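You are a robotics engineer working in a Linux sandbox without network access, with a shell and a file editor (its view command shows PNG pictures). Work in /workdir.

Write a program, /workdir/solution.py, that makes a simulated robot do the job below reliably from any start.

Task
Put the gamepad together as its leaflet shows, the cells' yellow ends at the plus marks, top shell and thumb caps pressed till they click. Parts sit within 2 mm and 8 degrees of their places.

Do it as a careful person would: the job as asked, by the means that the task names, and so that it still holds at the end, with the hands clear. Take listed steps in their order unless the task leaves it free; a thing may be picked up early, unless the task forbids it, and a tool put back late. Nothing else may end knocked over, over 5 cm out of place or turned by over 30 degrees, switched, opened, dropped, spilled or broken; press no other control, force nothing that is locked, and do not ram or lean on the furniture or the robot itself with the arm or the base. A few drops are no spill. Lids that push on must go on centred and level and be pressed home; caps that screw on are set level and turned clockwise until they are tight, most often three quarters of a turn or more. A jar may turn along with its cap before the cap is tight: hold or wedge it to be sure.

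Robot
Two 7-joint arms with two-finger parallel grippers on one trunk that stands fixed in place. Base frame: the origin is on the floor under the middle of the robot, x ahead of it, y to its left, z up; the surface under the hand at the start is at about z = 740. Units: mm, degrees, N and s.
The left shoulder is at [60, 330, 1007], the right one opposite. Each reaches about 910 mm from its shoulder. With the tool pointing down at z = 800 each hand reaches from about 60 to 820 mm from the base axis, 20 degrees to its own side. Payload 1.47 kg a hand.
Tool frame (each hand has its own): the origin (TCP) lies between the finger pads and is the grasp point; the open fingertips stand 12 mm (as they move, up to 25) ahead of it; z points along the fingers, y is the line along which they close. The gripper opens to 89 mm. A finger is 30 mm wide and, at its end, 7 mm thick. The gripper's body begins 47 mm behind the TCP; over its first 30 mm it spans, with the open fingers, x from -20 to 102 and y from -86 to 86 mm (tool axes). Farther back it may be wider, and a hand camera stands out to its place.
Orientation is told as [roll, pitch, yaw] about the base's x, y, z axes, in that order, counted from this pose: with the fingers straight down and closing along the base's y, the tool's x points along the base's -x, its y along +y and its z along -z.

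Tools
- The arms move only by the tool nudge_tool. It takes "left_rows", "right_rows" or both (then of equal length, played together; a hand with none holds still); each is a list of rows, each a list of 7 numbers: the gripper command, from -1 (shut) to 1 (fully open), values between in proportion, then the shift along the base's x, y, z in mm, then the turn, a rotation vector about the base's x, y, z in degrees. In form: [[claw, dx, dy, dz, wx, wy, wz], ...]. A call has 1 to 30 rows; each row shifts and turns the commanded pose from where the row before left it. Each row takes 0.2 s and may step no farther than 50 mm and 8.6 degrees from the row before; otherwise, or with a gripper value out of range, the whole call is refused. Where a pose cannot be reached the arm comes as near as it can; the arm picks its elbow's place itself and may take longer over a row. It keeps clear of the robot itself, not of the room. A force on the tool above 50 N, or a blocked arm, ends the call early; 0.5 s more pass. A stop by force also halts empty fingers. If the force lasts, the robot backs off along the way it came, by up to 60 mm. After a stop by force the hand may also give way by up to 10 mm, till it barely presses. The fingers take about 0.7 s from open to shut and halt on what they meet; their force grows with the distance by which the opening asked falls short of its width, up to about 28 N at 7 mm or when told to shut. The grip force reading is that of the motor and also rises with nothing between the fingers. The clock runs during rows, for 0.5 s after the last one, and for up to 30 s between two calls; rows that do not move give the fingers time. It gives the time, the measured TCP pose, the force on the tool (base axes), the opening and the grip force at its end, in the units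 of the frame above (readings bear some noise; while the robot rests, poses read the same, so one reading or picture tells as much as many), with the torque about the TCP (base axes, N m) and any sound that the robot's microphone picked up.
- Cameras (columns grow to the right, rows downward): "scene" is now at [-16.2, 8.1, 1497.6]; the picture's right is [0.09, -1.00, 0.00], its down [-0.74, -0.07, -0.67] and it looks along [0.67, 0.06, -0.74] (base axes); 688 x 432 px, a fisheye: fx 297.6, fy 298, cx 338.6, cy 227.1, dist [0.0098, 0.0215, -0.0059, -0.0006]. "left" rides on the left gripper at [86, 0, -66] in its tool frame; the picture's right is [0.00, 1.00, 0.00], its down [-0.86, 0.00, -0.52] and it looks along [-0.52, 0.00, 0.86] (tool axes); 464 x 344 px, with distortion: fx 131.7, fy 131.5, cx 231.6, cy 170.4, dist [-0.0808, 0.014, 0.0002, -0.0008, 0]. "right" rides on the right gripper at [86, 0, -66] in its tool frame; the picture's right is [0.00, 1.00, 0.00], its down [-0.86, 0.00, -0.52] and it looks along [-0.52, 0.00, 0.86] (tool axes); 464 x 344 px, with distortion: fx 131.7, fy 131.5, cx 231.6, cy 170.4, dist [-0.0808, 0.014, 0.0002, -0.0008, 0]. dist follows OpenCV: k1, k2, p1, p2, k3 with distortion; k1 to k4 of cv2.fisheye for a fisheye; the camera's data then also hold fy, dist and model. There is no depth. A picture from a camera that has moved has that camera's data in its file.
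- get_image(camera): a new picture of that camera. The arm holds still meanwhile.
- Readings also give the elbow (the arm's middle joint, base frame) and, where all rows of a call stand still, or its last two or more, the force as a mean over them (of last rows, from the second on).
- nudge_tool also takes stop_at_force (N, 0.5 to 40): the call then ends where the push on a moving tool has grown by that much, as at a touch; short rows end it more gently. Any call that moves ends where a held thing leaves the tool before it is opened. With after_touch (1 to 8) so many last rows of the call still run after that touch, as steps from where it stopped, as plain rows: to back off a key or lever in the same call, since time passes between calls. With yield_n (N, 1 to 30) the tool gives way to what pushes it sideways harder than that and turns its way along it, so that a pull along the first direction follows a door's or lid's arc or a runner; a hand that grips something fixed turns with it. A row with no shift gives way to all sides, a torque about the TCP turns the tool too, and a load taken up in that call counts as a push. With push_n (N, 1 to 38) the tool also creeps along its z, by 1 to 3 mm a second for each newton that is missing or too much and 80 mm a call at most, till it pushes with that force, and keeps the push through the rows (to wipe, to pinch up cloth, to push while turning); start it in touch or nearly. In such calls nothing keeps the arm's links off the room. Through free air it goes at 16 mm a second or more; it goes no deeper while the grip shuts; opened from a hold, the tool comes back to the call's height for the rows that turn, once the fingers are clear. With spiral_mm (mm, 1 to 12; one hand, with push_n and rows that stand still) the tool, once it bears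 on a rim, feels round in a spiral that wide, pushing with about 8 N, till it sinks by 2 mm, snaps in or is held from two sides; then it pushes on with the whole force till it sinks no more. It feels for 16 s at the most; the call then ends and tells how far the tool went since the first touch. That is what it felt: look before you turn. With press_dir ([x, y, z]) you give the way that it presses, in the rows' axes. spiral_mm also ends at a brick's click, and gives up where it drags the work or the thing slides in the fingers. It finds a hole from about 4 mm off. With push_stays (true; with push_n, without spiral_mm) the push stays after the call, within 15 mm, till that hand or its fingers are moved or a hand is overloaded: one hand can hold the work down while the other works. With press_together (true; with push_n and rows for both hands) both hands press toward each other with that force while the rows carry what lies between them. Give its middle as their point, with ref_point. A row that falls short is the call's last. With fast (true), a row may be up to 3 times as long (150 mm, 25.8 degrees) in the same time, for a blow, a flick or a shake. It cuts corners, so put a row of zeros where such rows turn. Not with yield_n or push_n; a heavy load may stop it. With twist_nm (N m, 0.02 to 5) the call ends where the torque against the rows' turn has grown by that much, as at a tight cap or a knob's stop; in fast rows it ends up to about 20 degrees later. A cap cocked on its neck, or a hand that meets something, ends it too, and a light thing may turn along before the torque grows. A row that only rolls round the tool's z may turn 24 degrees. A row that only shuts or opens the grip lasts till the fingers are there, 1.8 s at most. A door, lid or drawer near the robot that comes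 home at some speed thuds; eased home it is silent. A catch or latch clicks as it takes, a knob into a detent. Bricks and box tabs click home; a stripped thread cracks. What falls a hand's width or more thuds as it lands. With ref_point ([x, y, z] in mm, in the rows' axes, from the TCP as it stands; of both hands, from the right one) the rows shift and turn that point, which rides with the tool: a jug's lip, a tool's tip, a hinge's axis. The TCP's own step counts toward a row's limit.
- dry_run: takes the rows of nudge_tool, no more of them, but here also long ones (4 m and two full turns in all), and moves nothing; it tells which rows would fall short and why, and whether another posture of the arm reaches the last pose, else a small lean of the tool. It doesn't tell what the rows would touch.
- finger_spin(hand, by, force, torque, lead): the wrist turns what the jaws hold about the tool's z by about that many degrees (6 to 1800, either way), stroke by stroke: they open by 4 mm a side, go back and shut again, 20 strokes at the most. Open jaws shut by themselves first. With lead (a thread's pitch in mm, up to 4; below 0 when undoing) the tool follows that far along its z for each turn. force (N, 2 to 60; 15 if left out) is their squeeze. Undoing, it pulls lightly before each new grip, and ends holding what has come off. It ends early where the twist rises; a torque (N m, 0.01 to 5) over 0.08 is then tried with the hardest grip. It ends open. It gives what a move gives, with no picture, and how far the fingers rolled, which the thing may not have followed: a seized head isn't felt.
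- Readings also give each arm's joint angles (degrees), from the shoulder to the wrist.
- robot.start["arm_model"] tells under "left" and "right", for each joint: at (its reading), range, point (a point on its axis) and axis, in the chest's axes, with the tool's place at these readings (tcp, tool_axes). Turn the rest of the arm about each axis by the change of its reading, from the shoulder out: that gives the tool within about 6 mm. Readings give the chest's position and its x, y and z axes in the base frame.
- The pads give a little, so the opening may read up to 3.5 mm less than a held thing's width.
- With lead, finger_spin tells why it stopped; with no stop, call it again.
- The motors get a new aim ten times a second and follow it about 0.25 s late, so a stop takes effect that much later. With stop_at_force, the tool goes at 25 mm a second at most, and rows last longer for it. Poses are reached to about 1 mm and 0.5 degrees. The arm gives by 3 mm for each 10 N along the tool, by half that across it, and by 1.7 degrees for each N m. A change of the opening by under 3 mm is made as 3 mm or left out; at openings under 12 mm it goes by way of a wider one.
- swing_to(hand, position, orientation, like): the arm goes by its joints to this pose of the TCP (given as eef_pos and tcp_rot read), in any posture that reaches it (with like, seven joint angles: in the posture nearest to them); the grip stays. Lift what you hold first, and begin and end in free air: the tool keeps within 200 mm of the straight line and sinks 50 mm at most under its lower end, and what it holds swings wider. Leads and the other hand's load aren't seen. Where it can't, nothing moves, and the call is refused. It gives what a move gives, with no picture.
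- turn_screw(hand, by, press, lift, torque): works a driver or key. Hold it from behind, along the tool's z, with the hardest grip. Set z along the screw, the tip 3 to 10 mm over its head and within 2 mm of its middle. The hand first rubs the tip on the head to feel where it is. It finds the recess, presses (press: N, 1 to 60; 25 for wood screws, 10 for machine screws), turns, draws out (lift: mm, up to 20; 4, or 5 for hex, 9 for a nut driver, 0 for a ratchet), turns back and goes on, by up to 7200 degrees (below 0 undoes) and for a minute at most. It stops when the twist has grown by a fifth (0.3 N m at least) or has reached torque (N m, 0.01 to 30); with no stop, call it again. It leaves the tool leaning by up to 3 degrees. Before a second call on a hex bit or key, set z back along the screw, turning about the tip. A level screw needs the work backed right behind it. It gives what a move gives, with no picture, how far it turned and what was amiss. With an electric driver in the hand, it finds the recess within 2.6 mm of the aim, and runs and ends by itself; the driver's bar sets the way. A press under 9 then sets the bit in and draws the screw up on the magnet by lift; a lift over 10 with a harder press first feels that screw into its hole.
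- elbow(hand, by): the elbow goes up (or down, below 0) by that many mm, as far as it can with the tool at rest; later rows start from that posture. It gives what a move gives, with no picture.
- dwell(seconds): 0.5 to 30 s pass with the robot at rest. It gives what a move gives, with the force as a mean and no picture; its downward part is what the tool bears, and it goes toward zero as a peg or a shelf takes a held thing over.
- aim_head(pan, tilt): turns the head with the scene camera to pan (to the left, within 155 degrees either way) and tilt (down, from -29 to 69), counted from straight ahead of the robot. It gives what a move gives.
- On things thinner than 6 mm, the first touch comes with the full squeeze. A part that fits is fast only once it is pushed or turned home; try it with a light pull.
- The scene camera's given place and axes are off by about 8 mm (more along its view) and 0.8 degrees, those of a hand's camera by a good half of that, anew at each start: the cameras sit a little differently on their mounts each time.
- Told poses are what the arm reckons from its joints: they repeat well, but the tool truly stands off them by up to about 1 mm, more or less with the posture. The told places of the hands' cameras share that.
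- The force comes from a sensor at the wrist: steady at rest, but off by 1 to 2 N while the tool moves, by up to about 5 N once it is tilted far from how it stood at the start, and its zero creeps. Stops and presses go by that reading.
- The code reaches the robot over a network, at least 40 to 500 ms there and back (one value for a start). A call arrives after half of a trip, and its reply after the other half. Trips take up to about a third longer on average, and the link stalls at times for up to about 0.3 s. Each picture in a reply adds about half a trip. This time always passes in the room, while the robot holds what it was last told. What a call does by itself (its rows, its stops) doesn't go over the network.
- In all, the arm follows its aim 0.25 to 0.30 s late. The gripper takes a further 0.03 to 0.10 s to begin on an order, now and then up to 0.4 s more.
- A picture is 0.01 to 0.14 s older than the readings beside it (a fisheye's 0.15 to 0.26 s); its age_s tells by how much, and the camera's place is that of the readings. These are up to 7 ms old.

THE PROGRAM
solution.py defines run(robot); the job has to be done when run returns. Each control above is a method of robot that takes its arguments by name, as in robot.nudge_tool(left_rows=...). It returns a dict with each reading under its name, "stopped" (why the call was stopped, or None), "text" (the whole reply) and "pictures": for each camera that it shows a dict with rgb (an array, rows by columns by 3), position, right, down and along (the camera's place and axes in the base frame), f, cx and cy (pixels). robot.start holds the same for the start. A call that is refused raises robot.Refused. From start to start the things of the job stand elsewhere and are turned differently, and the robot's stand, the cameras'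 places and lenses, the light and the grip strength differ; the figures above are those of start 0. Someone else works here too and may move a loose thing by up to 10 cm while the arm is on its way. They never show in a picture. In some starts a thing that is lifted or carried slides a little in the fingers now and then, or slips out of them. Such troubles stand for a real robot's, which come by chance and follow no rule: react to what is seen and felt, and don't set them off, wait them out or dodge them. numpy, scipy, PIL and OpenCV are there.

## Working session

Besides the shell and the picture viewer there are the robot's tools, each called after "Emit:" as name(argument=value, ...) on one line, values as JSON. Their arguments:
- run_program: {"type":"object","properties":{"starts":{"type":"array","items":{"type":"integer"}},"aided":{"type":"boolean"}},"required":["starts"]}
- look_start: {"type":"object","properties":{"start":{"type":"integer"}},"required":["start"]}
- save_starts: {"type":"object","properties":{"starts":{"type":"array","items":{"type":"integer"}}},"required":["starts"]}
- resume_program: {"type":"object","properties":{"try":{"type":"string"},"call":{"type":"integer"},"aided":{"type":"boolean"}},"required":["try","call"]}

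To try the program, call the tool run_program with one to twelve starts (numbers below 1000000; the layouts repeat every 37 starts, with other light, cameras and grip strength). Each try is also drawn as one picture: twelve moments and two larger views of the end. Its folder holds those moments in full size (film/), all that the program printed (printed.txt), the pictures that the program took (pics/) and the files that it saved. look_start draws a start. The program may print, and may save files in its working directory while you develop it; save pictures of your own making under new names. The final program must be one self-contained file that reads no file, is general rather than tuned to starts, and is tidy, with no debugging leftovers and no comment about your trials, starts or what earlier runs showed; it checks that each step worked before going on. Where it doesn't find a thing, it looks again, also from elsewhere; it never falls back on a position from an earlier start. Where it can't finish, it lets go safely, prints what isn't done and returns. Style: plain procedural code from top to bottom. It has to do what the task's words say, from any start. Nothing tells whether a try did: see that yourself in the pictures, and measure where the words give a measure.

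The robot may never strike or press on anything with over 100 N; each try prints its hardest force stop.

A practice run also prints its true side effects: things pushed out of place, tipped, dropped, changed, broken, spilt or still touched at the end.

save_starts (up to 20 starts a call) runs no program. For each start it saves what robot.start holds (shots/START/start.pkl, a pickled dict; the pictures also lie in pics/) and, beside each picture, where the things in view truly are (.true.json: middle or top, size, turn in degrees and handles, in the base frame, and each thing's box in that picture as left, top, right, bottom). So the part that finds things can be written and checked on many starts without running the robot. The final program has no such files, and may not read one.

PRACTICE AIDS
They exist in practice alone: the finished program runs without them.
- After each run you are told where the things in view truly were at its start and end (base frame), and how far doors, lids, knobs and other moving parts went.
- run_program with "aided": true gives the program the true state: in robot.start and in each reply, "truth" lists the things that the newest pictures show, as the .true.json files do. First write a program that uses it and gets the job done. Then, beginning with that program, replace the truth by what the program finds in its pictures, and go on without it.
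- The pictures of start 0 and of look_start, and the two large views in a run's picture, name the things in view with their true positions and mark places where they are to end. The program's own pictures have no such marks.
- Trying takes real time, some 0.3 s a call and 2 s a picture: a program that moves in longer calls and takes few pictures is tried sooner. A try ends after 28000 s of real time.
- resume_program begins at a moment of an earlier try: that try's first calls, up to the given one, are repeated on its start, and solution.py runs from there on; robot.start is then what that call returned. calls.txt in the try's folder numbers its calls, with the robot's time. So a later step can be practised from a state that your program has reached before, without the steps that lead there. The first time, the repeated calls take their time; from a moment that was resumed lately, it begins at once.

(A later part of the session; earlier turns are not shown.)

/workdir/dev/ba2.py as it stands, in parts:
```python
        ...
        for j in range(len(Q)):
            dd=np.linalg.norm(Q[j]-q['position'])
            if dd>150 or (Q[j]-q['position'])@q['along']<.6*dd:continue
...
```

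```bash
mkdir -p /workdir/src; cd /workdir/src; cat > 10_geom.py <<'E'
import cv2
import numpy as np
from scipy.spatial.transform import Rotation


# ---------------------------------------------------------------- poses

def frame(at=(0, 0, 0), yaw=0.0, turn=(0, 0, 0)):
    """A 4 x 4 pose: turned by yaw about z, then by a rotation vector, then shifted."""
    pose = np.eye(4)
    pose[:3, :3] = (Rotation.from_rotvec(turn, degrees=True)
                    * Rotation.from_euler("z", yaw, degrees=True)).as_matrix()
    pose[:3, 3] = at
    return pose


def carry(pose, points):
    return np.asarray(points, float) @ pose[:3, :3].T + pose[:3, 3]


def inv(pose):
    return np.linalg.inv(pose)


def turn_of(pose):
    return Rotation.from_matrix(pose[:3, :3]).as_rotvec(degrees=True)


def yaw_of(pose):
    return np.degrees(np.arctan2(pose[1, 0], pose[0, 0]))


def tilt_of(pose):
    return np.degrees(np.arccos(np.clip(pose[2, 2], -1, 1)))


def wrap(angle, period=360.0):
    return (angle + period / 2) % period - period / 2


def norm(vector):
    return float(np.linalg.norm(vector))


# ---------------------------------------------------------------- shapes
# A face is (loops, colour); its first loop runs anticlockwise seen from outside.

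def circle(x, y, radius, start=0.0, end=360.0):
    steps = max(3, round(abs(end - start) / 360 * np.clip(2.2 * radius + 6, 10, 32)))
    angles = np.radians(np.linspace(start, end, steps + 1))[:-1 if end - start == 360 else None]
    return np.c_[x + radius * np.cos(angles), y + radius * np.sin(angles)]


def oblong(x, y, half_x, half_y, cut=0.0):
    """A rectangle, with its far right corner cut off if asked."""
    corner = [(half_x, half_y - cut), (half_x - cut, half_y)] if cut else [(half_x, half_y)]
    return np.array([(-half_x, -half_y), (half_x, -half_y), *corner, (-half_x, half_y)]) + (x, y)


def grown(outline, by):
    edges = np.roll(outline, -1, 0) - outline
    after = edges[:, ::-1] * (1, -1) / np.linalg.norm(edges, axis=1, keepdims=True)
    before = np.roll(after, 1, 0)
    return outline + by * (before + after) / (1 + (before * after).sum(1, keepdims=True))


def raised(outline, z):
    return np.c_[outline, np.full(len(outline), z)]


def flat(outline, z, colour, holes=()):
    return [([raised(loop, z) for loop in (outline, *holes)], colour)]


def swept(outline, profile, colour):
    """Walls that follow an outline; the profile lists (growth, z), up the outside first."""
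    faces = []
    for (grow0, z0), (grow1, z1) in zip(profile, profile[1:]):
        low, high = grown(outline, grow0), grown(outline, grow1)
        if z0 == z1:
            faces += flat(low, z0, colour, [high])
            continue
        low, high = raised(low, z0), raised(high, z1)
        faces += [([np.array([low[i - 1], low[i], high[i], high[i - 1]])], colour)
                  for i in range(len(low))]
    return faces


def solid(outline, profile, colour, top=None):
    under = [([raised(grown(outline, profile[0][0]), profile[0][1])[::-1]], colour)]
    lid = flat(grown(outline, profile[-1][0]), profile[-1][1], top or colour)
    return under + swept(outline, profile, colour) + lid


def block(outline, z0, z1, colour, top=None):
    return solid(outline, [(0, z0), (0, z1)], colour, top)


def moved(faces, pose):
    return [([carry(pose, loop) for loop in loops], colour) for loops, colour in faces]


def mesh(faces):
    """Pack faces for drawing. Long edges are split, as the lens bends them."""
    points, spans, normals, count = [], [], [], 0
    for loops, _ in faces:
        normal = np.cross(loops[0], np.roll(loops[0], -1, 0)).sum(0)
        normals.append(normal / norm(normal))
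        spans.append([])
        for loop in loops:
            for a, b in zip(loop, np.roll(loop, -1, 0)):
                pieces = int(norm(b - a) // 9) + 1
                points += [a + (b - a) * i / pieces for i in range(pieces)]
            spans[-1].append((count, len(points)))
            count = len(points)
    return dict(points=np.array(points), spans=spans, normals=np.array(normals),
                first=np.array([span[0][0] for span in spans]),
                colours=np.array([colour for _, colour in faces], np.float32))


E
cat > 30_vision.py <<'E'
# ---------------------------------------------------------------- drawing and fitting
# A body is a dict: mesh, pose, and hand (None, or the hand in whose tool frame the pose is).
# A view is a dict: hand, image, tool (pose), camera (lens, mount and blur, shared by views).

FINE = 3            # drawn points per pixel, each way
CLEAR_ROWS = 228    # rows below this one show the gripper's links and body
PATCH = 8


def new_camera(picture, mount):
    lens = np.array([[picture["f"], 0, picture["cx"]], [0, picture["fy"], picture["cy"]], [0, 0, 1]])
    dist = np.array(picture["dist"], float)
    height, width = picture["rgb"].shape[:2]
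    grid = np.dstack(np.meshgrid(np.arange(width), np.arange(height))).astype(np.float32)
    rays = cv2.undistortPointsIter(grid.reshape(-1, 1, 2), lens, dist, None, None, (1, 30, 0))
    rays = cv2.resize(rays.reshape(height, width, 2), None, fx=FINE, fy=FINE)
    return dict(lens=lens, dist=dist, mount=mount, blur=0.8, width=width,
                ray_x=rays[..., 0].copy(), ray_y=rays[..., 1].copy())


def project(camera, points):
    """Pixels of points given in the camera's frame."""
    k1, k2, p1, p2, k3 = camera["dist"]
    depth = np.maximum(points[..., 2], 1.0)
    x, y = points[..., 0] / depth, points[..., 1] / depth
    r2 = np.minimum(x * x + y * y, 9.0)
    scale = 1 + r2 * (k1 + r2 * (k2 + r2 * k3))
    bent = np.stack([x * scale + 2 * p1 * x * y + p2 * (r2 + 2 * x * x),
                     y * scale + 2 * p2 * x * y + p1 * (r2 + 2 * y * y)], -1)
    return bent * np.diag(camera["lens"])[:2] + camera["lens"][:2, 2]


def balanced(rgb):
    """Scale the colours so that the bench's pale surfaces read about 1."""
    pixels = rgb[:CLEAR_ROWS:3, ::3].reshape(-1, 3).astype(np.float32)
    level = pixels.min(1)
    pale = pixels[(level >= np.percentile(level, 80)) & (level <= np.percentile(level, 95))]
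    return rgb.astype(np.float32) / np.maximum(np.median(pale, 0), 1)


def seen_pose(view, body):
    """The body's pose in the camera's frame."""
    in_tool = body["pose"] if body["hand"] else inv(view["tool"]) @ body["pose"]
    return inv(view["camera"]["mount"]) @ in_tool


def window(view, bodies, scale):
    """The part of the picture that holds these bodies, as left, top, right, bottom."""
    points = np.vstack([carry(seen_pose(view, body), body["mesh"]["points"]) for body in bodies])
    pixels = project(view["camera"], points[points[:, 2] > 10])
    if not len(pixels):
        return None
    low = np.maximum(pixels.min(0) - 8 * scale, 0) // scale * scale
    high = np.minimum(pixels.max(0) + 8 * scale, (view["camera"]["width"], CLEAR_ROWS)) // scale * scale
    return (*low.astype(int), *high.astype(int)) if (high - low).min() >= PATCH * scale else None


def draw(view, bodies, box):
    """Colour, nearness (1 / depth) and body number of every drawn point in the box."""
    left, top, right, bottom = (FINE * edge for edge in box)
    camera = view["camera"]
    ray_x, ray_y = camera["ray_x"][top:bottom, left:right], camera["ray_y"][top:bottom, left:right]
    near = np.zeros(ray_x.shape, np.float32)
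    face_at = np.zeros(ray_x.shape, np.int32)
    colours, owners = [np.zeros((1, 3), np.float32)], [[-1]]
    for number, body in enumerate(bodies):
        shape, pose = body["mesh"], seen_pose(view, body)
        points, normals = carry(pose, shape["points"]), shape["normals"] @ pose[:3, :3].T
        offsets = (normals * points[shape["first"]]).sum(1)
        pixels = np.clip((project(camera, points) + 0.5) * FINE - 0.5 - (left, top), -9999, 9999)
        low = np.maximum(np.minimum.reduceat(pixels, shape["first"]), 0).astype(int)
        high = np.minimum(np.maximum.reduceat(pixels, shape["first"]) + 2, near.shape[::-1]).astype(int)
        shown = (offsets < -0.5) & (high > low).all(1) & (np.minimum.reduceat(points[:, 2], shape["first"]) > 5)
        pixels, base = np.round(pixels * 16).astype(np.int32), sum(map(len, colours))
        for face in np.flatnonzero(shown):
            (x0, y0), (x1, y1) = low[face], high[face]
            mask = np.zeros((y1 - y0, x1 - x0), np.uint8)
            corner = np.int32((16 * x0, 16 * y0))
            cv2.fillPoly(mask, [pixels[a:b] - corner for a, b in shape["spans"][face]], 1, shift=4)
            a, b, c = (normals[face] / offsets[face]).tolist()
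            here = a * ray_x[y0:y1, x0:x1] + b * ray_y[y0:y1, x0:x1] + c
            mask = (here > near[y0:y1, x0:x1]) & mask.view(bool)
            np.copyto(near[y0:y1, x0:x1], here, where=mask)
            np.copyto(face_at[y0:y1, x0:x1], base + face, where=mask)
        up = normals @ (view["tool"] @ camera["mount"])[2, :3]
        colours.append(shape["colours"] * np.float32(0.6 + 0.4 * up[:, None]))
        owners.append([number] * len(up))
    colours = np.vstack(colours)
    bare = view["image"][box[1]:box[3], box[0]:box[2]][face_at[1::FINE, 1::FINE] == 0]
    colours[0] = np.median(bare, 0) if len(bare) else 1
    return colours[face_at], near, np.concatenate(owners)[face_at]


def softened(image, view, scale):
    sigma = view["camera"]["blur"] if scale == 1 else 0.8
    return cv2.GaussianBlur(image, (0, 0), sigma).reshape(*image.shape[:2], -1)


def shrunk(image, by):
    return cv2.resize(image, (image.shape[1] // by, image.shape[0] // by), interpolation=cv2.INTER_AREA)


def slopes(view, bodies, box, scale, drawing, motions):
    """How the drawn picture changes with each motion: (body number or None for the camera, axis)."""
    colour, near, owner = drawing
    camera, step = view["camera"], FINE * scale
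    result = np.zeros((near.shape[0] // step, near.shape[1] // step, 3, len(motions)), np.float32)
    for across, (down, right) in enumerate(((0, 1), (1, 0))):
        jump = colour[down:, right:] - colour[:len(near) - down, :near.shape[1] - right]
        rows, cols = np.nonzero(jump[..., 1])
        jump = jump[rows, cols]
        later = near[rows + down, cols + right] > near[rows, cols]
        rows, cols = rows + down * later, cols + right * later
        at = (rows + FINE * box[1], cols + FINE * box[0])
        points = np.c_[camera["ray_x"][at], camera["ray_y"][at], np.ones(len(rows))] / near[rows, cols, None]
        start, flow = project(camera, points)[:, across], np.zeros((len(rows), len(motions)), np.float32)
        pull = np.stack([project(camera, points + 0.1 * axis)[:, across] - start for axis in np.eye(3)], 1) / 0.1
        for column, (number, axis) in enumerate(motions):
            pose = np.eye(4) if number is None else seen_pose(view, bodies[number])
            along = pose[:3, axis % 3]
            shift = along if axis < 3 else np.radians(np.cross(along, points - pose[:3, 3]))
            flow[:, column] = (pull * shift).sum(1) * (-1 if number is None else owner[rows, cols] == number)
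        change = jump[:, :, None] * flow[:, None, :] * (-1 / (step * scale))
        np.add.at(result, (rows // step, cols // step), change)
    return softened(result.reshape(*result.shape[:2], -1), view, scale).reshape(result.shape)


def patches(image, keep=None):
    cut = np.lib.stride_tricks.sliding_window_view(image, (PATCH, PATCH), (0, 1))[::PATCH // 2, ::PATCH // 2]
    return cut if keep is None else cut[keep].reshape(-1, *cut.shape[2:-2], PATCH * PATCH)


def compare(view, bodies, subjects, motions, scale):
    """Set the drawing against the picture, patch by patch, each with a gain and offset of its own.

    Gives the normal equations for the motions, and how well the subjects' edges agree (0 to 1).
    """
    box = window(view, bodies[:subjects], scale)
    nothing = np.zeros((len(motions),) * 2), np.zeros(len(motions)), 0.0
    if box is None:
        return nothing
    drawing = draw(view, bodies, box)
    model = softened(shrunk(drawing[0], FINE * scale), view, scale)
    image = view["image"][box[1]:box[3], box[0]:box[2]]
    if scale > 1:
        image = softened(shrunk(image, scale), view, scale)
    slope = slopes(view, bodies, box, scale, drawing, motions)
    cover = shrunk(np.float32((drawing[2] >= 0) & (drawing[2] < subjects)), FINE * scale)
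    keep = ((patches(np.abs(slope).max((2, 3)))[..., 2:-2, 2:-2].max((2, 3)) > 0.004 / scale)
            & (patches(cover).mean((2, 3)) > 0.1))
    if keep.sum() < 3:
        return nothing
    model, image, slope = patches(model, keep), patches(image, keep), patches(slope, keep)
    expected = np.clip(image.mean((1, 2)) / model.mean((1, 2)), 0.4, 1.5)[:, None, None]
    model, image, slope = (part - part.mean(-1, keepdims=True) for part in (model, image, slope))
    stiffness = 0.05
    power = (model * model).sum(-1, keepdims=True) + stiffness
    gain = ((model * image).sum(-1, keepdims=True) + stiffness * expected) / power
    gain = np.maximum(gain, 0.15)
    miss = image - gain * model
    slope = gain[..., None] * (slope - model[:, :, None] * ((slope @ model[..., None]) / power[..., None]))
    weight = 1 / (0.02 ** 2 + (miss * miss).mean((1, 2))) / 60
    slope = np.moveaxis(slope, 2, 1).reshape(len(weight), len(motions), -1)
    normal = np.tensordot(weight, slope @ slope.transpose(0, 2, 1), 1)
    force = weight @ (slope @ miss.reshape(len(weight), -1, 1))[..., 0]
    strength = (model * model).sum((1, 2))
    match = (model * image).sum((1, 2)) / np.sqrt(strength * ((image * image).sum((1, 2)) + 0.1 * strength + 1e-6))
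    return normal, force, float(np.average(match, weights=np.sqrt(strength) + 1e-6))


def fit(views, loose, scenery=(), scales=(2, 1), mount=None):
    """Move the loose bodies, given as (body, six spreads in mm and degrees), onto the pictures.

    With mount (six spreads), the camera's place on the hand is fitted too.
    Gives the agreement, from 0 to 1.
    """
    bodies = [body for body, _ in loose] + list(scenery)
    spreads = [(number, spread) for number, (_, spread) in enumerate(loose)] + [(None, mount or ())]
    motions = [(number, axis) for number, spread in spreads for axis in np.flatnonzero(spread)]
    prior = np.diag([1 / value ** 2 for _, spread in spreads for value in spread if value])
    travelled, agreement = np.zeros(len(motions)), 0.0
    for scale in scales:
        for _ in range(8):
            parts = [compare(view, bodies + view["fingers"], len(loose), motions, scale) for view in views]
            normal, force, agreement = (sum(values) for values in zip(*parts))
            step = np.linalg.solve(normal + prior, force - prior @ travelled)
            travelled += step
            for number, _ in spreads:
                twist = np.zeros(6)
                for value, (owner, axis) in zip(step, motions):
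                    twist[axis] += value * (owner == number)
                holder, key = (views[0]["camera"], "mount") if number is None else (bodies[number], "pose")
                holder[key] = holder[key] @ frame(twist[:3], turn=twist[3:])
            if np.abs(step).max() < 0.06 * scale ** 2:
                break
    return agreement / len(views)


E
cat > ../dev/models_v.py <<'E'
PALE, WHITE, STEEL, GOLD = (.98,.97,.94), (1.1,1.1,1.1), (1.,1.,1.), (.85,.62,.2)
SLATE, COAL = (.42,.44,.5), (.22,.22,.24)
def outline():
    half=np.vstack([circle(v(33),v(-20.5),v(6),90,v(12)),
        circle(v(58),v(-26.5),v(18.3),v(190),v(366)),
        [(v(70.2),v(12))],circle(v(61.5),v(36),v(8.4),0,90)])
    return np.vstack([half,half[::-1]*(-1,1)])
def fixture():
    f=block(oblong(0,v(0),v(88),v(56)),v(-8),v(-0.01),PALE)
    a=[(v(76),v(22.5)),(v(40),v(50.5)),(v(20),v(-20))];r=v(5);z=v(8);c=v(-.8);sx,sy,sr=v(82),v(50),v(3)
    for s in(-1,1):
        for x,y in a: f+=solid(circle(s*x,y,r),[(0,0),(0,z-1),(c,z)],COAL)
    return f
def lower():
    o=outline();fl=v(3.6);rim=v(11.5);t=v(-2.3)
    f=swept(o,[(0,0),(0,rim),(t,rim)],SLATE)+swept(o,[(t,rim),(t,fl)],COAL)+flat(grown(o,t),fl,SLATE)
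    def ring(x,y,r,z,w,c):
        o=circle(x,y,r)
        return swept(o,[(w,fl),(w,z),(c,z),(0,z-1),(0,fl)],SLATE)
    f+=ring(0,v(2),v(9.5),v(7.5),v(2),v(.8))
    m=(v(57.3),v(-26),v(10.5),v(8.5),v(2),v(.8))
    px,py,pr,pz,qr,qz,tr,tz=v(52),v(0),v(3.6),v(14.5),v(1.6),v(18),v(-1),v(20)
    bx,by,br=v(56.5),v(36),v(2.6)
    cx,cy,cd,ch,ct,cz=v(27),v(24.5),v(23.5),v(5),v(.6),v(11)
    kx,ky,kw,kh,kz=v(15),v(6.8),v(1.5),v(1),v(8)
    ux,uy,ul=v(19),v(37),v(2)
    gx,gw=v(21),v(1.6)
    for s in(-1,1):
        f+=ring(s*m[0],*m[1:])
        f+=block(circle(s*px,py,pr),fl,pz,SLATE)+solid(circle(s*px,py,qr),[(0,pz),(0,qz),(tr,tz)],SLATE)
        f+=block(circle(s*bx,by,br),fl,pz,SLATE)
        x=s*cx
        for e in(-1,1):
            f+=block(oblong(x+e*cd,cy,ct,ch),fl,cz,SLATE,STEEL)
            for g in(-1,1): f+=block(oblong(x+e*kx,cy+g*ky,kw,kh),fl,kz,COAL,SLATE)
        f+=flat(oblong(x+ux,uy,ul,.4),fl+.2,GOLD)+flat(oblong(x+ux,uy,.4,ul),fl+.2,GOLD)+flat(oblong(x+gx,cy,gw,4.5),fl+.2,GOLD)
    return f
def board():
    G=(.2,.48,.28);t=v(1.8)
    f=block(oblong(0,0,v(65.3),v(24.4)),0,t,G)
    z=v(6.5);w=v(1.9);c=v(.9);zc=v(5.5)
    def fr(o): return swept(o,[(w,t),(w,z),(c,z),(0,zc),(0,t)],WHITE)
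    kx,ky=v(49),v(8);sx,sy=v(19.5),v(-11);my=v(16)
    hd,hb=v(13.5),v(14)
    f+=fr(oblong(-kx,ky,hd,hd))+fr(oblong(kx,ky,hb,hb,v(5)))+fr(oblong(0,my,v(16.5),v(5)))
    so=(v(12.5),v(11),v(6));pr=v(3.1);pd=v(8.1)
    c1=(v(26),v(13.8));c2=(v(41),v(-17.2));ch=v(3.5);cz=v(2.8);hx,hy,hr=v(52),v(-15),v(2.1);gy=v(-11);gx=v(19.2)
    for s in(-1,1):
        f+=fr(oblong(s*sx,sy,*so))
        for a,b in((1,0),(-1,0),(0,1),(0,-1)): f+=flat(circle(s*kx+a*pd,ky+b*pd,pr),t+.2,GOLD)
        for i in range(-2,3): f+=flat(oblong(s*gx+2.5*i,gy,.7,6),t+.2,GOLD)
        for x,y in(c1,c2): f+=block(oblong(s*x,y,ch,ch),t,cz,COAL)
        f+=flat(circle(s*hx,hy,hr),t+.2,(.1,.15,.1))
    for i in(-1,0,1): f+=flat(circle(10*i,my,pr),t+.2,GOLD)
    return f
def speaker():
    z=v(9.5)
    return solid(circle(0,0,v(9)),[(0,0),(0,z-.7),(-.7,z)],(.85,.42,.2))+flat(circle(0,0,v(6.3)),z+.1,(.26,.26,.28))
def motor():
    z=v(13);a=v(15)
    return block(circle(0,0,v(10)),0,z,(1.2,1.2,1.15),(.8,.8,.8))+block(circle(0,0,v(9),a*-1,180+a),v(15),v(19.5),(.8,.58,.13))
def cell():
    r=v(5.2);a,b,c=v(-22),v(9.5),v(21.3)
    f=block(circle(0,0,r),a,b,(.25,.42,.68))+block(circle(0,0,r),b,c,(1.,.8,.22))+block(circle(0,0,1.8),c,22.2,STEEL)
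    return moved(f,frame((0,0,r),turn=(0,90,0)))
def stick():
    T=(.2,.62,.56);z=v(2.5)
    f=block(oblong(0,0,v(12),v(10.5),v(5.5)),0,z,(.17,.26,.5))
    x,y,h,zt=v(-1),v(0),v(6.5),v(14)
    f+=block(oblong(x,y,h,h),z,zt,(1.1,.95,.85),(.85,.72,.65))+flat(circle(x,y,v(5.5)),zt+.1,(.3,.2,.2))
    w,d,zz=v(4.5),v(1.4),v(12.5)
    f+=block(oblong(x-h-d,y,d,w),z,zz,T)+block(oblong(x,y+h+d,w,d),z,zz,T)
    f+=block(oblong(x+h+2,y,v(2),v(3.5)),z,v(8),(.25,.35,.45))
    f+=block(oblong(x,y,v(1.6),v(2)),zt,v(23.5),(.36,.32,.32))
    return f
def dpad():
    z=v(1.6);zt=v(18);a,b,z2=v(11),v(3.6),v(21);h=v(13)
    return (block(oblong(0,0,h,h),0,z,(.27,.27,.28))+block(circle(0,0,v(11.5)),z,zt,(.3,.3,.31))
        +block(oblong(0,0,a,b),zt,z2,(.42,.43,.47))+block(oblong(0,0,b,a),zt,z2,(.42,.43,.47)))
def buttons():
    z=v(1.6);h=v(13.5);d,r,z1,c,z2=v(8.2),v(3.8),v(19.5),v(-1.2),v(21)
    f=block(oblong(0,0,h,h,v(5)),0,z,(.8,.8,.8),(.88,.88,.9))
    for (a,b),col in zip(((1,0),(0,1),(-1,0),(0,-1)),((1.,.5,.2),(.2,.62,.55),(1.,.78,.2),(.3,.48,.8))):
        f+=solid(circle(a*d,b*d,r),[(0,z),(0,z1),(c,z2)],col)
    return f
def menu():
    C=(.5,.33,.7);z=v(1.6);z1=v(17.5)
    f=block(oblong(0,0,v(16),v(4.5)),0,z,C)+block(oblong(0,0,v(13),v(3)),z,z1,C)
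    d,r,z2=v(10),v(2.6),v(20)
    for i in(-1,0,1): f+=block(circle(i*d,0,r),z1,z2,C)
    return f
def cap():
    R=(.85,.27,.23);z=v(15);n=v(-4.5)
    return solid(circle(0,0,v(9)),[(v(-1.2),0),(v(-1.25),v(1.5)),(n,v(4)),(n-.01,v(9.5)),(-.01,v(11)),(0,z-1),(v(-.7),z)],R)
def top():
    o=outline();z=v(22);c=v(-.8);t=v(2.2)
    kx,ky=v(49),v(23);sx,sy,sr=v(19.5),v(4),v(9);pd,pr=v(8.2),v(4.5);my,mx,mr=v(31),v(10.5),v(4)
    holes=[circle(-kx,ky,v(12)),np.vstack([circle(mx,my,mr,-90,90),circle(-mx,my,mr,90,270)]),circle(-sx,sy,sr),circle(sx,sy,sr)]
    holes+=[circle(kx+a*pd,ky+b*pd,pr) for a,b in((1,0),(-1,0),(0,1),(0,-1))]
    g=v(0.)
    f=swept(o,[(g,0),(g,z-1),(c,z)],WHITE)+flat(grown(o,c),z,WHITE,holes)
    for h in holes: f+=swept(h,[(0,z),(0,z-t)],(.9,.9,.9))+flat(h,z-t,(.15,.2,.15))
    return f
def finger():
    C=(.2,.2,.2);t=v(7);t2=v(10);l=v(-17)
    return block(oblong(0,t/2+v(0),v(15),t/2),l,v(0),C)+block(oblong(0,t2/2,v(15),t2/2),-42,l,C)
E
cat > ../dev/dv.py <<'E'
import sys,pickle,glob,re,time,os
D=os.path.dirname(os.path.abspath(__file__))
exec(open(D+'/../src/10_geom.py').read());exec(open(D+'/../src/30_vision.py').read())
np.set_printoptions(precision=2,suppress=True,linewidth=200)
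def load(f): return pickle.load(open(f,'rb'))
SRC=open(D+'/models_v.py').read()
PAT=re.compile(r'\bv\((-?[\d.]+)\)')
VAL=[float(x) for x in PAT.findall(SRC)]
OWN=[re.findall(r'def (\w+)\(\):',SRC[:m.start()])[-1] for m in PAT.finditer(SRC)]
_c=iter(range(9999))
exec(PAT.sub(lambda m:f'VAL[{next(_c)}]',SRC))
def save_models():
    src=open(D+'/models_v.py').read();it=iter(VAL)
    open(D+'/models_v.py','w').write(PAT.sub(lambda m:'v(%.2f)'%next(it),src))
def body(m,pose,hand=None): return dict(mesh=mesh(globals()[m]()) if isinstance(m,str) else m,pose=pose,hand=hand,name=m)
s_=.5175;c_=np.sqrt(1-s_**2)
MOUNT=np.eye(4);MOUNT[:3,:3]=np.array([[0,1,0],[-c_,0,-s_],[-s_,0,c_]]).T;MOUNT[:3,3]=[86.4,0,-66]
CAMS={}
def tip(w): return np.interp(w,[0,10,18,24,35,55,70,88.5],[24.4,25.1,25.3,25,24.5,22.1,18.7,12.4])
def fingers(w,h):
    return [body('finger',frame(yaw=a)@frame((0,w/2,tip(w))),h) for a in(0,180)]
def mkview(f):
    d=load(f);p=d['pic'];h=d['hand'];key=(os.path.dirname(f),h)
    if key not in CAMS: CAMS[key]=new_camera(p,MOUNT.copy())
    T=np.eye(4);u,_,vt=np.linalg.svd(np.stack([p['right'],p['down'],p['along']],1));T[:3,:3]=u@vt;T[:3,3]=p['position']
    return dict(hand=h,image=balanced(p['rgb']),tool=T@inv(MOUNT),camera=CAMS[key],fingers=fingers(d['w'],h),name=f,w=d['w'])
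def overlay(view,bodies,n=1,sz=None):
    box=window(view,bodies[:n],1)
    col,near,own=draw(view,bodies+view['fingers'],box)
    im=cv2.resize(view['image'][box[1]:box[3],box[0]:box[2]],None,fx=3,fy=3,interpolation=cv2.INTER_CUBIC)
    g=lambda x:(255*np.clip(x/1.25,0,1)**.65).astype('u1')[...,::-1].copy()
    e=np.zeros(own.shape,bool);e[:,1:]|=col[:,1:,1]!=col[:,:-1,1];e[1:]|=col[1:,:,1]!=col[:-1,:,1]
    a=g(im);b=a.copy();b[e]=(b[e]*.4+np.array([255,0,255])*.6)
    return [x[::-1,::-1] for x in (a,b,g(col))]
def tile(ims,nc,w,h):
    T=[]
    for im in ims:
        s=min(w/im.shape[1],h/im.shape[0]);im=cv2.resize(im,None,fx=s,fy=s,interpolation=cv2.INTER_AREA if s<1 else cv2.INTER_CUBIC)
        t=np.zeros((h,w,3),'u1');t[:im.shape[0],:im.shape[1]]=im[:h,:w];T.append(t)
    while len(T)%nc:T.append(T[0]*0)
    return np.vstack([np.hstack(T[i:i+nc]) for i in range(0,len(T),nc)])
E
cd ../dev; cat > t1.py <<'E'
from dv import *
R='../runs/006_start2/'
V=[mkview(f) for f in sorted(glob.glob(R+'x_l*.pkl'))]
m=np.load('mL.npy');V[0]['camera']['mount']=MOUNT@frame(m[:3],turn=m[3:])
ls=body('lower',frame((530,-21,748),-90));fx=body('fixture',frame((530,-21,748),-90))
t=time.time();print(fit(V[20:26],[(ls,[5,5,3,0,0,3])],[fx]),time.time()-t,ls['pose'][:3,3],yaw_of(ls['pose']))
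cv2.imwrite('a.png',tile(sum([overlay(V[i],[ls,fx])[1:] for i in(20,6,11)],[]),2,800,440))
E
python3 t1.py
```

```text
0.784132699171702 1.5148649215698242 [530.   -21.12 748.68] -89.9758366166826
```

View /workdir/dev/a.png

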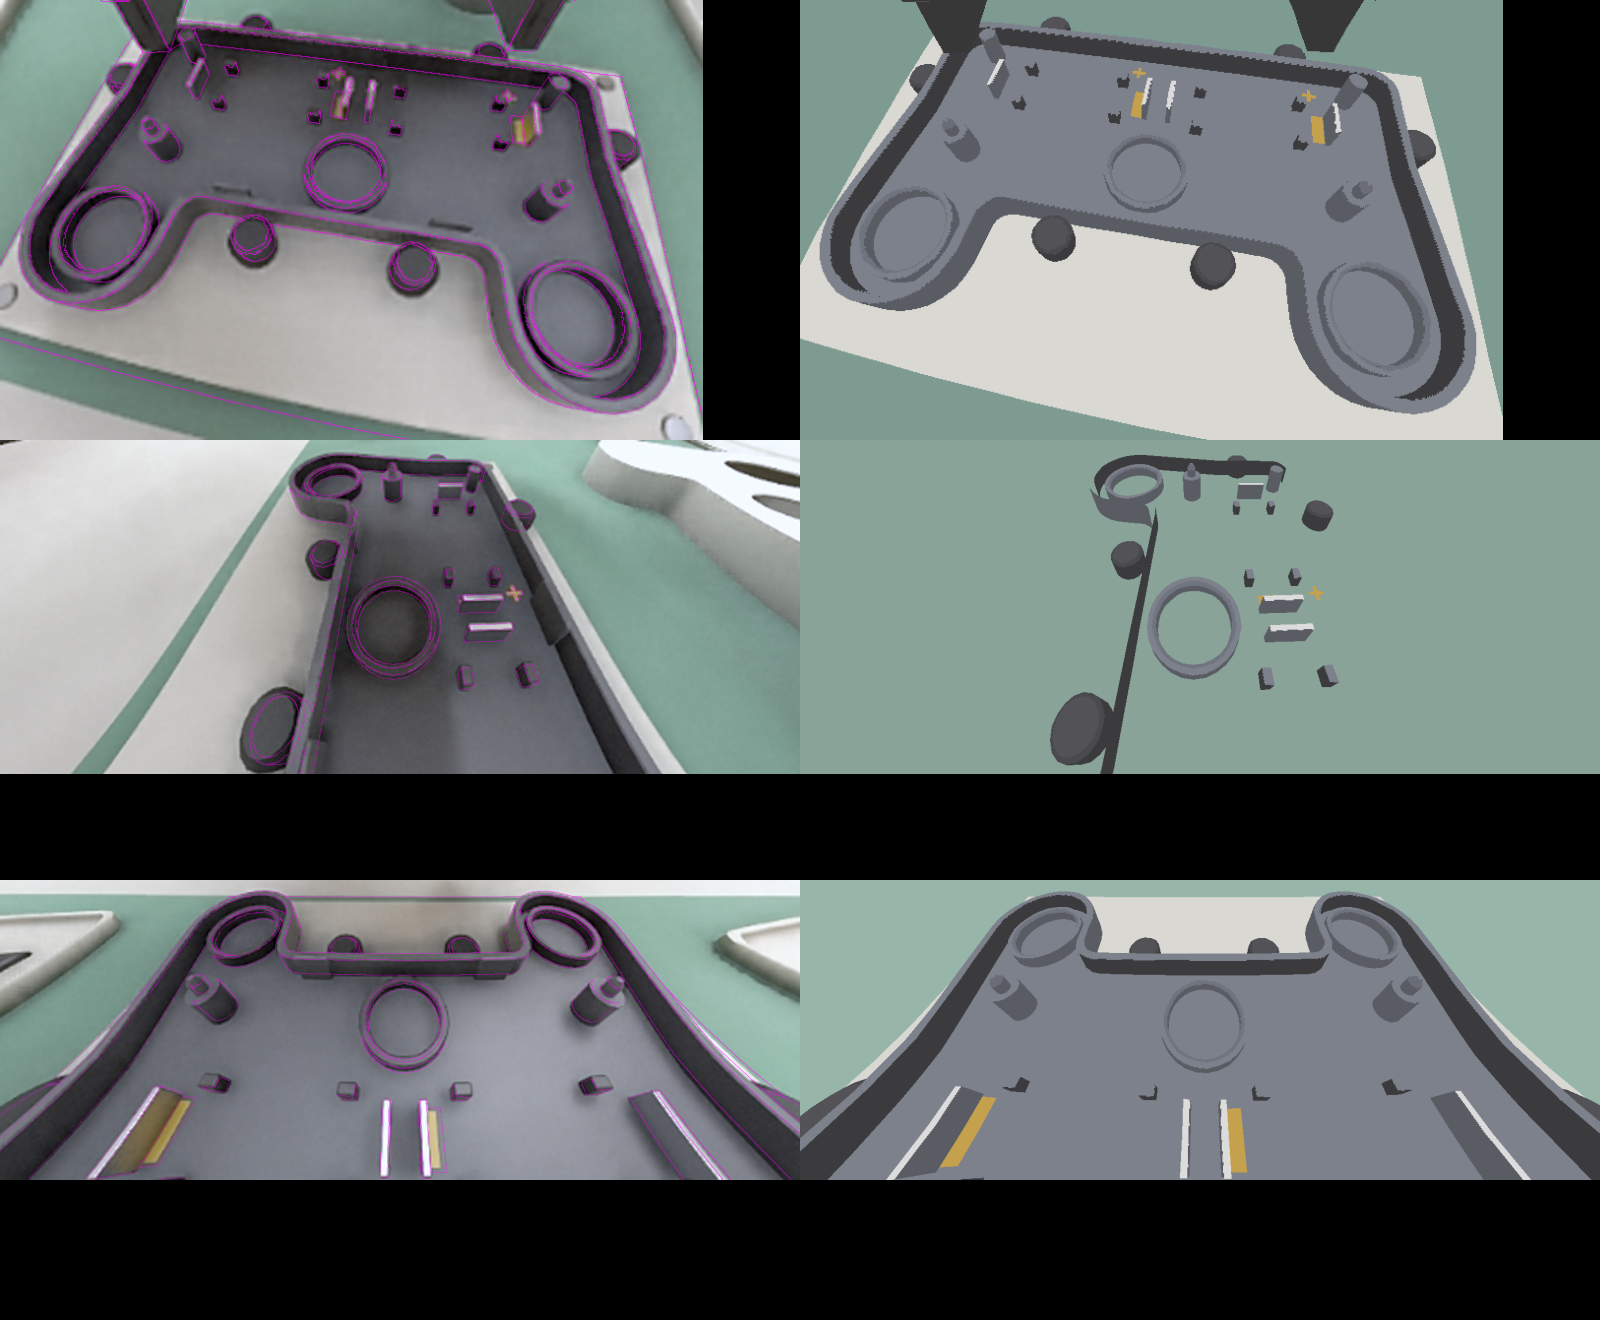

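```bash
cd /workdir/dev; python3 - <<'E'
s=open('../src/30_vision.py').read()
s=s.replace("""shown = (offsets < -0.5) & (high > low).all(1) & (np.minimum.reduceat(points[:, 2], shape["first"]) > 5)""","""ahead = np.maximum.reduceat(points[:, 2], shape["first"]) > 15
        shown = (offsets < -0.5) & (high > low).all(1) & ahead""")
open('../src/30_vision.py','w').write(s)
E
cat > shape.py <<'E'
from dv import *
import dv
def visible(v,b,maxd=125):
    c=carry(seen_pose(v,b),[0,0,8]);uv=project(v['camera'],c)
    return c[2]>30 and norm(c)<maxd and 40<uv[0]<425 and 15<uv[1]<195
def shapefit(V,B,iters=3,sp=(5,5,1,0,0,3),only=None,sig=1.0,mount=False,scen=()):
    names={b['name'] for b in B}
    idx=[i for i,o in enumerate(OWN) if o in names or (o=='outline' and names&{'lower','top'})]
    if only: idx=[i for i in idx if OWN[i] in only]
    v0=np.array([VAL[i] for i in idx])
    for it in range(iters):
        var=[]
        for i in idx:
            pair=[]
            h=3. if (OWN[i]=='outline' and (abs(VAL[i])>100 or i==3)) or (OWN[i]=='motor' and i==OWN.index('motor')+1) else .2
            for s in(-h,h):
                VAL[i]+=s;ms={n:mesh(getattr(dv,n)()) for n in names if n==OWN[i] or OWN[i]=='outline'};VAL[i]-=s
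                pair.append([dict(b,mesh=ms.get(b['name'],b['mesh'])) for b in B])
            var.append((pair,2*h))
        mot=[(n,a) for n in range(len(B)) for a in range(6) if sp[a]]+([(None,a) for a in range(6)] if mount else [])
        N=len(idx)+len(mot);H=np.zeros((N,N));g=np.zeros(N);cost=0
        for v in V:
            box=window(v,B,1)
            if box is None: continue
            ex=list(scen)+v['fingers']
            dr=draw(v,B+ex,box);M=softened(shrunk(dr[0],3),v,1);I=v['image'][box[1]:box[3],box[0]:box[2]]
            bg=dr[0][dr[2]<0][:1]
            def rd(bs):
                d=draw(v,bs+ex,box)
                if len(bg): d[0][d[2]<0]=bg[0]
                return softened(shrunk(d[0],3),v,1)
            J=np.stack([(rd(p[1])-rd(p[0]))/h for p,h in var],-1)
            Jp=slopes(v,B+ex,box,1,dr,mot);J=np.concatenate([J,Jp],-1)
            cover=shrunk(np.float32((dr[2]>=0)&(dr[2]<len(B))),3)
            keep=(patches(np.abs(Jp).max((2,3)))[...,2:-2,2:-2].max((2,3))>.004)&(patches(cover).mean((2,3))>.1)
            if keep.sum()<3: continue
            M,I,J=patches(M,keep),patches(I,keep),patches(J,keep)
            e=np.clip(I.mean((1,2))/M.mean((1,2)),.4,1.5)[:,None,None]
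            M,I,J=(p-p.mean(-1,keepdims=True) for p in(M,I,J))
            pw=(M*M).sum(-1,keepdims=True)+.05;a=np.maximum(((M*I).sum(-1,keepdims=True)+.05*e)/pw,.15);r=I-a*M
            J=a[...,None]*(J-M[:,:,None]*((J@M[...,None])/pw[...,None]))
            w=1/(.02**2+(r*r).mean((1,2)))/60;cost+=np.log(1/(w*60*.02**2)).sum()
            J=(np.moveaxis(J,2,3)*np.sqrt(w)[:,None,None,None]).reshape(-1,N);r=(r*np.sqrt(w)[:,None,None]).ravel()
            H+=J.T@J;g+=J.T@r
        pr=np.r_[[1/(sig*h/.4)**2 for _,h in var],[1/sp[a]**2 if n is not None else 1 for n,a in mot]]
        cur=np.r_[np.array([VAL[i] for i in idx])-v0,np.zeros(len(mot))]
        st=np.linalg.solve(H+np.diag(pr),g-pr*cur)*1.3
        for k,i in enumerate(idx): VAL[i]+=st[k]
        for k,(n,a) in enumerate(mot):
            t=np.zeros(6);t[a]=st[len(idx)+k]
            if n is None: V[0]['camera']['mount']=V[0]['camera']['mount']@frame(t[:3],turn=t[3:])
            else: B[n]['pose']=B[n]['pose']@frame(t[:3],turn=t[3:])
        for b in B:b['mesh']=mesh(getattr(dv,b['name'])())
        print(names,it,round(cost),np.abs(st).max().round(2),[(b['pose'][:3,3].round(2),round(yaw_of(b['pose']),2)) for b in B],flush=True)
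    src=open(D+'/models_v.py').read();c=iter(range(9999))
    def rep(m):
        i=next(c);return 'v(%.2f)'%VAL[i] if i in idx else m.group(0)
    open(D+'/models_v.py','w').write(PAT.sub(rep,src))
def palette(V,B):
    acc={}
    for v in V:
        box=window(v,B,1)
        if box is None: continue
        col,near,own=draw(v,B+v['fingers'],box);I=v['image'][box[1]:box[3],box[0]:box[2]]
        c=col[1::3,1::3];g=c.sum(2);k=np.ones((3,3),'u1');ok=(cv2.dilate(g,k)-cv2.erode(g,k)<.02)&(own[1::3,1::3]>=0)&(own[1::3,1::3]<len(B))
        for u in np.unique(c[ok].round(2),axis=0):
            acc.setdefault(tuple(u.tolist()),[]).append(I[ok&(c.round(2)==u).all(2)])
    for u,x in acc.items():
        x=np.vstack(x)
        if len(x)>25: print('   ',B[0]['name'],np.array(u),len(x),np.median(x,0),x.std(0).mean().round(2))
E
cat > t2.py <<'E'
from shape import *
R='../runs/006_start2/'
V=[mkview(f) for f in sorted(glob.glob(R+'x_l*.pkl'))]
m=np.load('mL.npy');V[0]['camera']['mount']=MOUNT@frame(m[:3],turn=m[3:]);V[0]['camera']['blur']=.5
ls=body('lower',frame((530,-21,748.3),-90));fx=body('fixture',frame((530,-21,748.3),-90))
shapefit(V[::2]+V[21:30:4],[ls,fx],4,sp=(3,3,.05,0,0,2))
palette(V,[ls,fx])
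cv2.imwrite('a.png',tile(sum([overlay(V[i],[ls,fx])[1:] for i in(20,6)],[]),2,800,440))
E
cat > t3.py <<'E'
from shape import *
R='../runs/006_start2/'
V=[mkview(f) for f in sorted(glob.glob(R+'x_tl*.pkl'))]
m=np.load('mL.npy');V[0]['camera']['mount']=MOUNT@frame(m[:3],turn=m[3:]);V[0]['camera']['blur']=.5
ims=[]
for n,p,y in(('speaker',(590,194,744.3),-78),('motor',(618,226,744.3),-78),('cell',(556,187,744.3),-78),('board',(712,176,752.3),-90)):
    b=body(n,frame(p,y));W=[v for v in V if visible(v,b)]
    print(n,len(W),fit(W,[(b,(3,3,0,0,0,3))],scales=(1,)))
    shapefit(W,[b],4,sp=(3,3,.05,0,0,2));palette(W,[b])
    ims+=overlay(W[1],[b])
cv2.imwrite('b.png',tile(ims,6,266,266))
E
export OMP_NUM_THREADS=1 OPENBLAS_NUM_THREADS=1; (time python3 t2.py) > t2.log 2>&1 & (time python3 t3.py) > t3.log 2>&1; wait; cat t2.log t3.log; sed -n 3,62p models_v.py | grep 'v('
```

```text
{'fixture', 'lower'} 0 47699 2.79 [(array([529.99, -21.04, 748.4 ]), np.float64(-89.96)), (array([530.1 , -21.07, 747.94]), np.float64(-89.99))]
{'fixture', 'lower'} 1 42417 1.25 [(array([529.99, -21.06, 748.44]), np.float64(-89.95)), (array([530.1 , -21.14, 747.84]), np.float64(-90.0))]
{'fixture', 'lower'} 2 40511 2.62 [(array([529.99, -21.08, 748.47]), np.float64(-89.94)), (array([530.15, -21.17, 747.73]), np.float64(-89.98))]
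{'fixture', 'lower'} 3 39818 0.87 [(array([529.98, -21.08, 748.49]), np.float64(-89.94)), (array([530.18, -21.17, 747.69]), np.float64(-89.96))]
    lower [0.13 0.13 0.14] 81981 [0.1  0.09 0.1 ] 0.05
    lower [0.19 0.19 0.2 ] 647 [0.09 0.09 0.09] 0.08
    lower [0.22 0.22 0.24] 19597 [0.22 0.22 0.23] 0.06
    lower [0.25 0.26 0.3 ] 39367 [0.14 0.14 0.14] 0.11
    lower [0.3  0.32 0.36] 481 [0.23 0.23 0.23] 0.04
    lower [0.42 0.44 0.5 ] 568449 [0.35 0.36 0.39] 0.12
    lower [0.85 0.62 0.2 ] 890 [0.69 0.58 0.25] 0.16
    lower [0.98 0.97 0.94] 247277 [0.8  0.79 0.78] 0.18
    lower [1. 1. 1.] 806 [0.86 0.86 0.9 ] 0.27
    lower [0.32 0.33 0.38] 158 [0.19 0.19 0.19] 0.06

real	6m26.672s
user	6m0.893s
sys	0m21.388s
speaker 21 0.7995682841255551
{'speaker'} 0 3259 0.27 [(array([589.62, 192.71, 744.37]), np.float64(-78.48))]
{'speaker'} 1 3101 0.25 [(array([589.6 , 192.68, 744.45]), np.float64(-78.23))]
{'speaker'} 2 3064 0.21 [(array([589.59, 192.67, 744.49]), np.float64(-78.02))]
{'speaker'} 3 3044 0.19 [(array([589.58, 192.67, 744.52]), np.float64(-77.83))]
    speaker [0.26 0.26 0.28] 6260 [0.23 0.22 0.24] 0.05
    speaker [0.51 0.25 0.12] 1365 [0.46 0.28 0.18] 0.07
    speaker [0.85 0.42 0.2 ] 554 [0.73 0.42 0.26] 0.13
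motor 19 0.32901306840051947
{'motor'} 0 4659 1.34 [(array([617.87, 225.86, 744.22]), np.float64(-77.9))]
{'motor'} 1 4622 0.46 [(array([617.83, 225.72, 744.15]), np.float64(-77.82))]
{'motor'} 2 4554 0.2 [(array([617.8 , 225.56, 744.1 ]), np.float64(-77.73))]
{'motor'} 3 4485 0.49 [(array([617.73, 225.45, 744.08]), np.float64(-77.77))]
    motor [0.48 0.35 0.08] 1002 [0.64 0.5  0.2 ] 0.15
    motor [0.72 0.72 0.69] 3199 [0.7  0.68 0.64] 0.12
    motor [0.8  0.58 0.13] 6169 [0.68 0.52 0.18] 0.25
    motor [0.8 0.8 0.8] 5845 [0.82 0.81 0.82] 0.32
cell 18 0.7067968298991522
{'cell'} 0 4878 0.21 [(array([556.19, 185.96, 744.32]), np.float64(-77.89))]
{'cell'} 1 4772 0.19 [(array([556.19, 185.91, 744.33]), np.float64(-77.9))]
{'cell'} 2 4662 0.06 [(array([556.2 , 185.85, 744.36]), np.float64(-77.88))]
{'cell'} 3 4646 0.03 [(array([556.19, 185.84, 744.39]), np.float64(-77.87))]
    cell [0.19 0.33 0.53] 254 [0.21 0.29 0.43] 0.03
    cell [0.22 0.38 0.61] 723 [0.22 0.34 0.52] 0.03
    cell [0.24 0.41 0.66] 1155 [0.26 0.39 0.6 ] 0.08
    cell [0.25 0.42 0.68] 704 [0.34 0.46 0.67] 0.13
    cell [0.78 0.62 0.17] 140 [0.74 0.59 0.17] 0.04
    cell [0.9  0.72 0.2 ] 340 [0.88 0.73 0.19] 0.07
    cell [0.97 0.78 0.21] 681 [0.94 0.78 0.24] 0.11
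    cell [1.   0.8  0.22] 347 [0.98 0.85 0.37] 0.15
    cell [0.15 0.25 0.41] 39 [0.39 0.42 0.48] 0.06
board 10 0.5589073210954666
{'board'} 0 30971 0.37 [(array([711.92, 175.83, 752.11]), np.float64(-89.89))]
{'board'} 1 28776 0.26 [(array([711.91, 175.76, 751.94]), np.float64(-89.82))]
{'board'} 2 27736 0.21 [(array([711.91, 175.72, 751.81]), np.float64(-89.78))]
{'board'} 3 27299 0.19 [(array([711.91, 175.69, 751.7 ]), np.float64(-89.76))]
    board [0.1  0.15 0.1 ] 305 [0.1  0.15 0.11] 0.1
    board [0.2  0.48 0.28] 92942 [0.33 0.52 0.38] 0.17
    board [0.22 0.22 0.24] 3917 [0.37 0.37 0.37] 0.1
    board [0.66 0.66 0.66] 4626 [0.32 0.34 0.27] 0.24
    board [0.85 0.62 0.2 ] 7217 [1.01 0.82 0.36] 0.39
    board [1.1 1.1 1.1] 2910 [1.07 1.05 0.98] 0.2
    board [1.09 1.09 1.09] 27 [1.13 1.16 1.12] 0.1

real	0m49.039s
user	0m47.297s
sys	0m1.050s
    half=np.vstack([circle(v(32.57),v(-20.00),v(5.63),90,v(17.34)),
        circle(v(58.07),v(-26.34),v(18.42),v(191.44),v(365.70)),
        [(v(70.32),v(12.29))],circle(v(61.07),v(35.88),v(8.55),0,90)])
    f=block(oblong(0,v(1.02),v(87.25),v(56.58)),v(-8.00),v(0.33),PALE)
    a=[(v(76.40),v(22.40)),(v(39.88),v(50.74)),(v(20.05),v(-20.85))];r=v(5.80);z=v(8.19);c=v(-0.77);sx,sy,sr=v(82.00),v(50.00),v(3.00)
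    o=outline();fl=v(3.01);rim=v(11.76);t=v(-2.32)
    f+=ring(0,v(1.68),v(9.72),v(7.14),v(1.86),v(0.42))
    m=(v(57.51),v(-26.45),v(10.64),v(8.89),v(1.91),v(-0.05))
    px,py,pr,pz,qr,qz,tr,tz=v(51.93),v(0.62),v(3.96),v(14.62),v(1.63),v(17.79),v(-0.80),v(20.29)
    bx,by,br=v(56.91),v(35.58),v(2.55)
    cx,cy,cd,ch,ct,cz=v(27.00),v(24.61),v(23.51),v(4.89),v(0.66),v(10.71)
    kx,ky,kw,kh,kz=v(15.03),v(6.89),v(1.78),v(0.97),v(8.65)
    ux,uy,ul=v(18.90),v(36.98),v(2.19)
    gx,gw=v(21.71),v(1.24)
    G=(.2,.48,.28);t=v(2.51)
    f=block(oblong(0,0,v(64.61),v(24.98)),0,t,G)
    z=v(6.06);w=v(1.56);c=v(0.40);zc=v(5.96)
    kx,ky=v(49.00),v(7.96);sx,sy=v(18.97),v(-11.33);my=v(15.88)
    hd,hb=v(13.53),v(14.02)
    f+=fr(oblong(-kx,ky,hd,hd))+fr(oblong(kx,ky,hb,hb,v(4.82)))+fr(oblong(0,my,v(16.46),v(5.05)))
    so=(v(12.62),v(11.25),v(6.41));pr=v(3.04);pd=v(8.03)
    c1=(v(25.96),v(13.84));c2=(v(41.04),v(-17.01));ch=v(3.45);cz=v(3.49);hx,hy,hr=v(52.10),v(-15.00),v(2.16);gy=v(-11.13);gx=v(19.86)
    z=v(9.34)
    return solid(circle(0,0,v(8.94)),[(0,0),(0,z-.7),(-.7,z)],(.85,.42,.2))+flat(circle(0,0,v(6.62)),z+.1,(.26,.26,.28))
    z=v(12.87);a=v(12.75)
    return block(circle(0,0,v(10.25)),0,z,(1.2,1.2,1.15),(.8,.8,.8))+block(circle(0,0,v(8.25),a*-1,180+a),v(14.65),v(19.58),(.8,.58,.13))
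```

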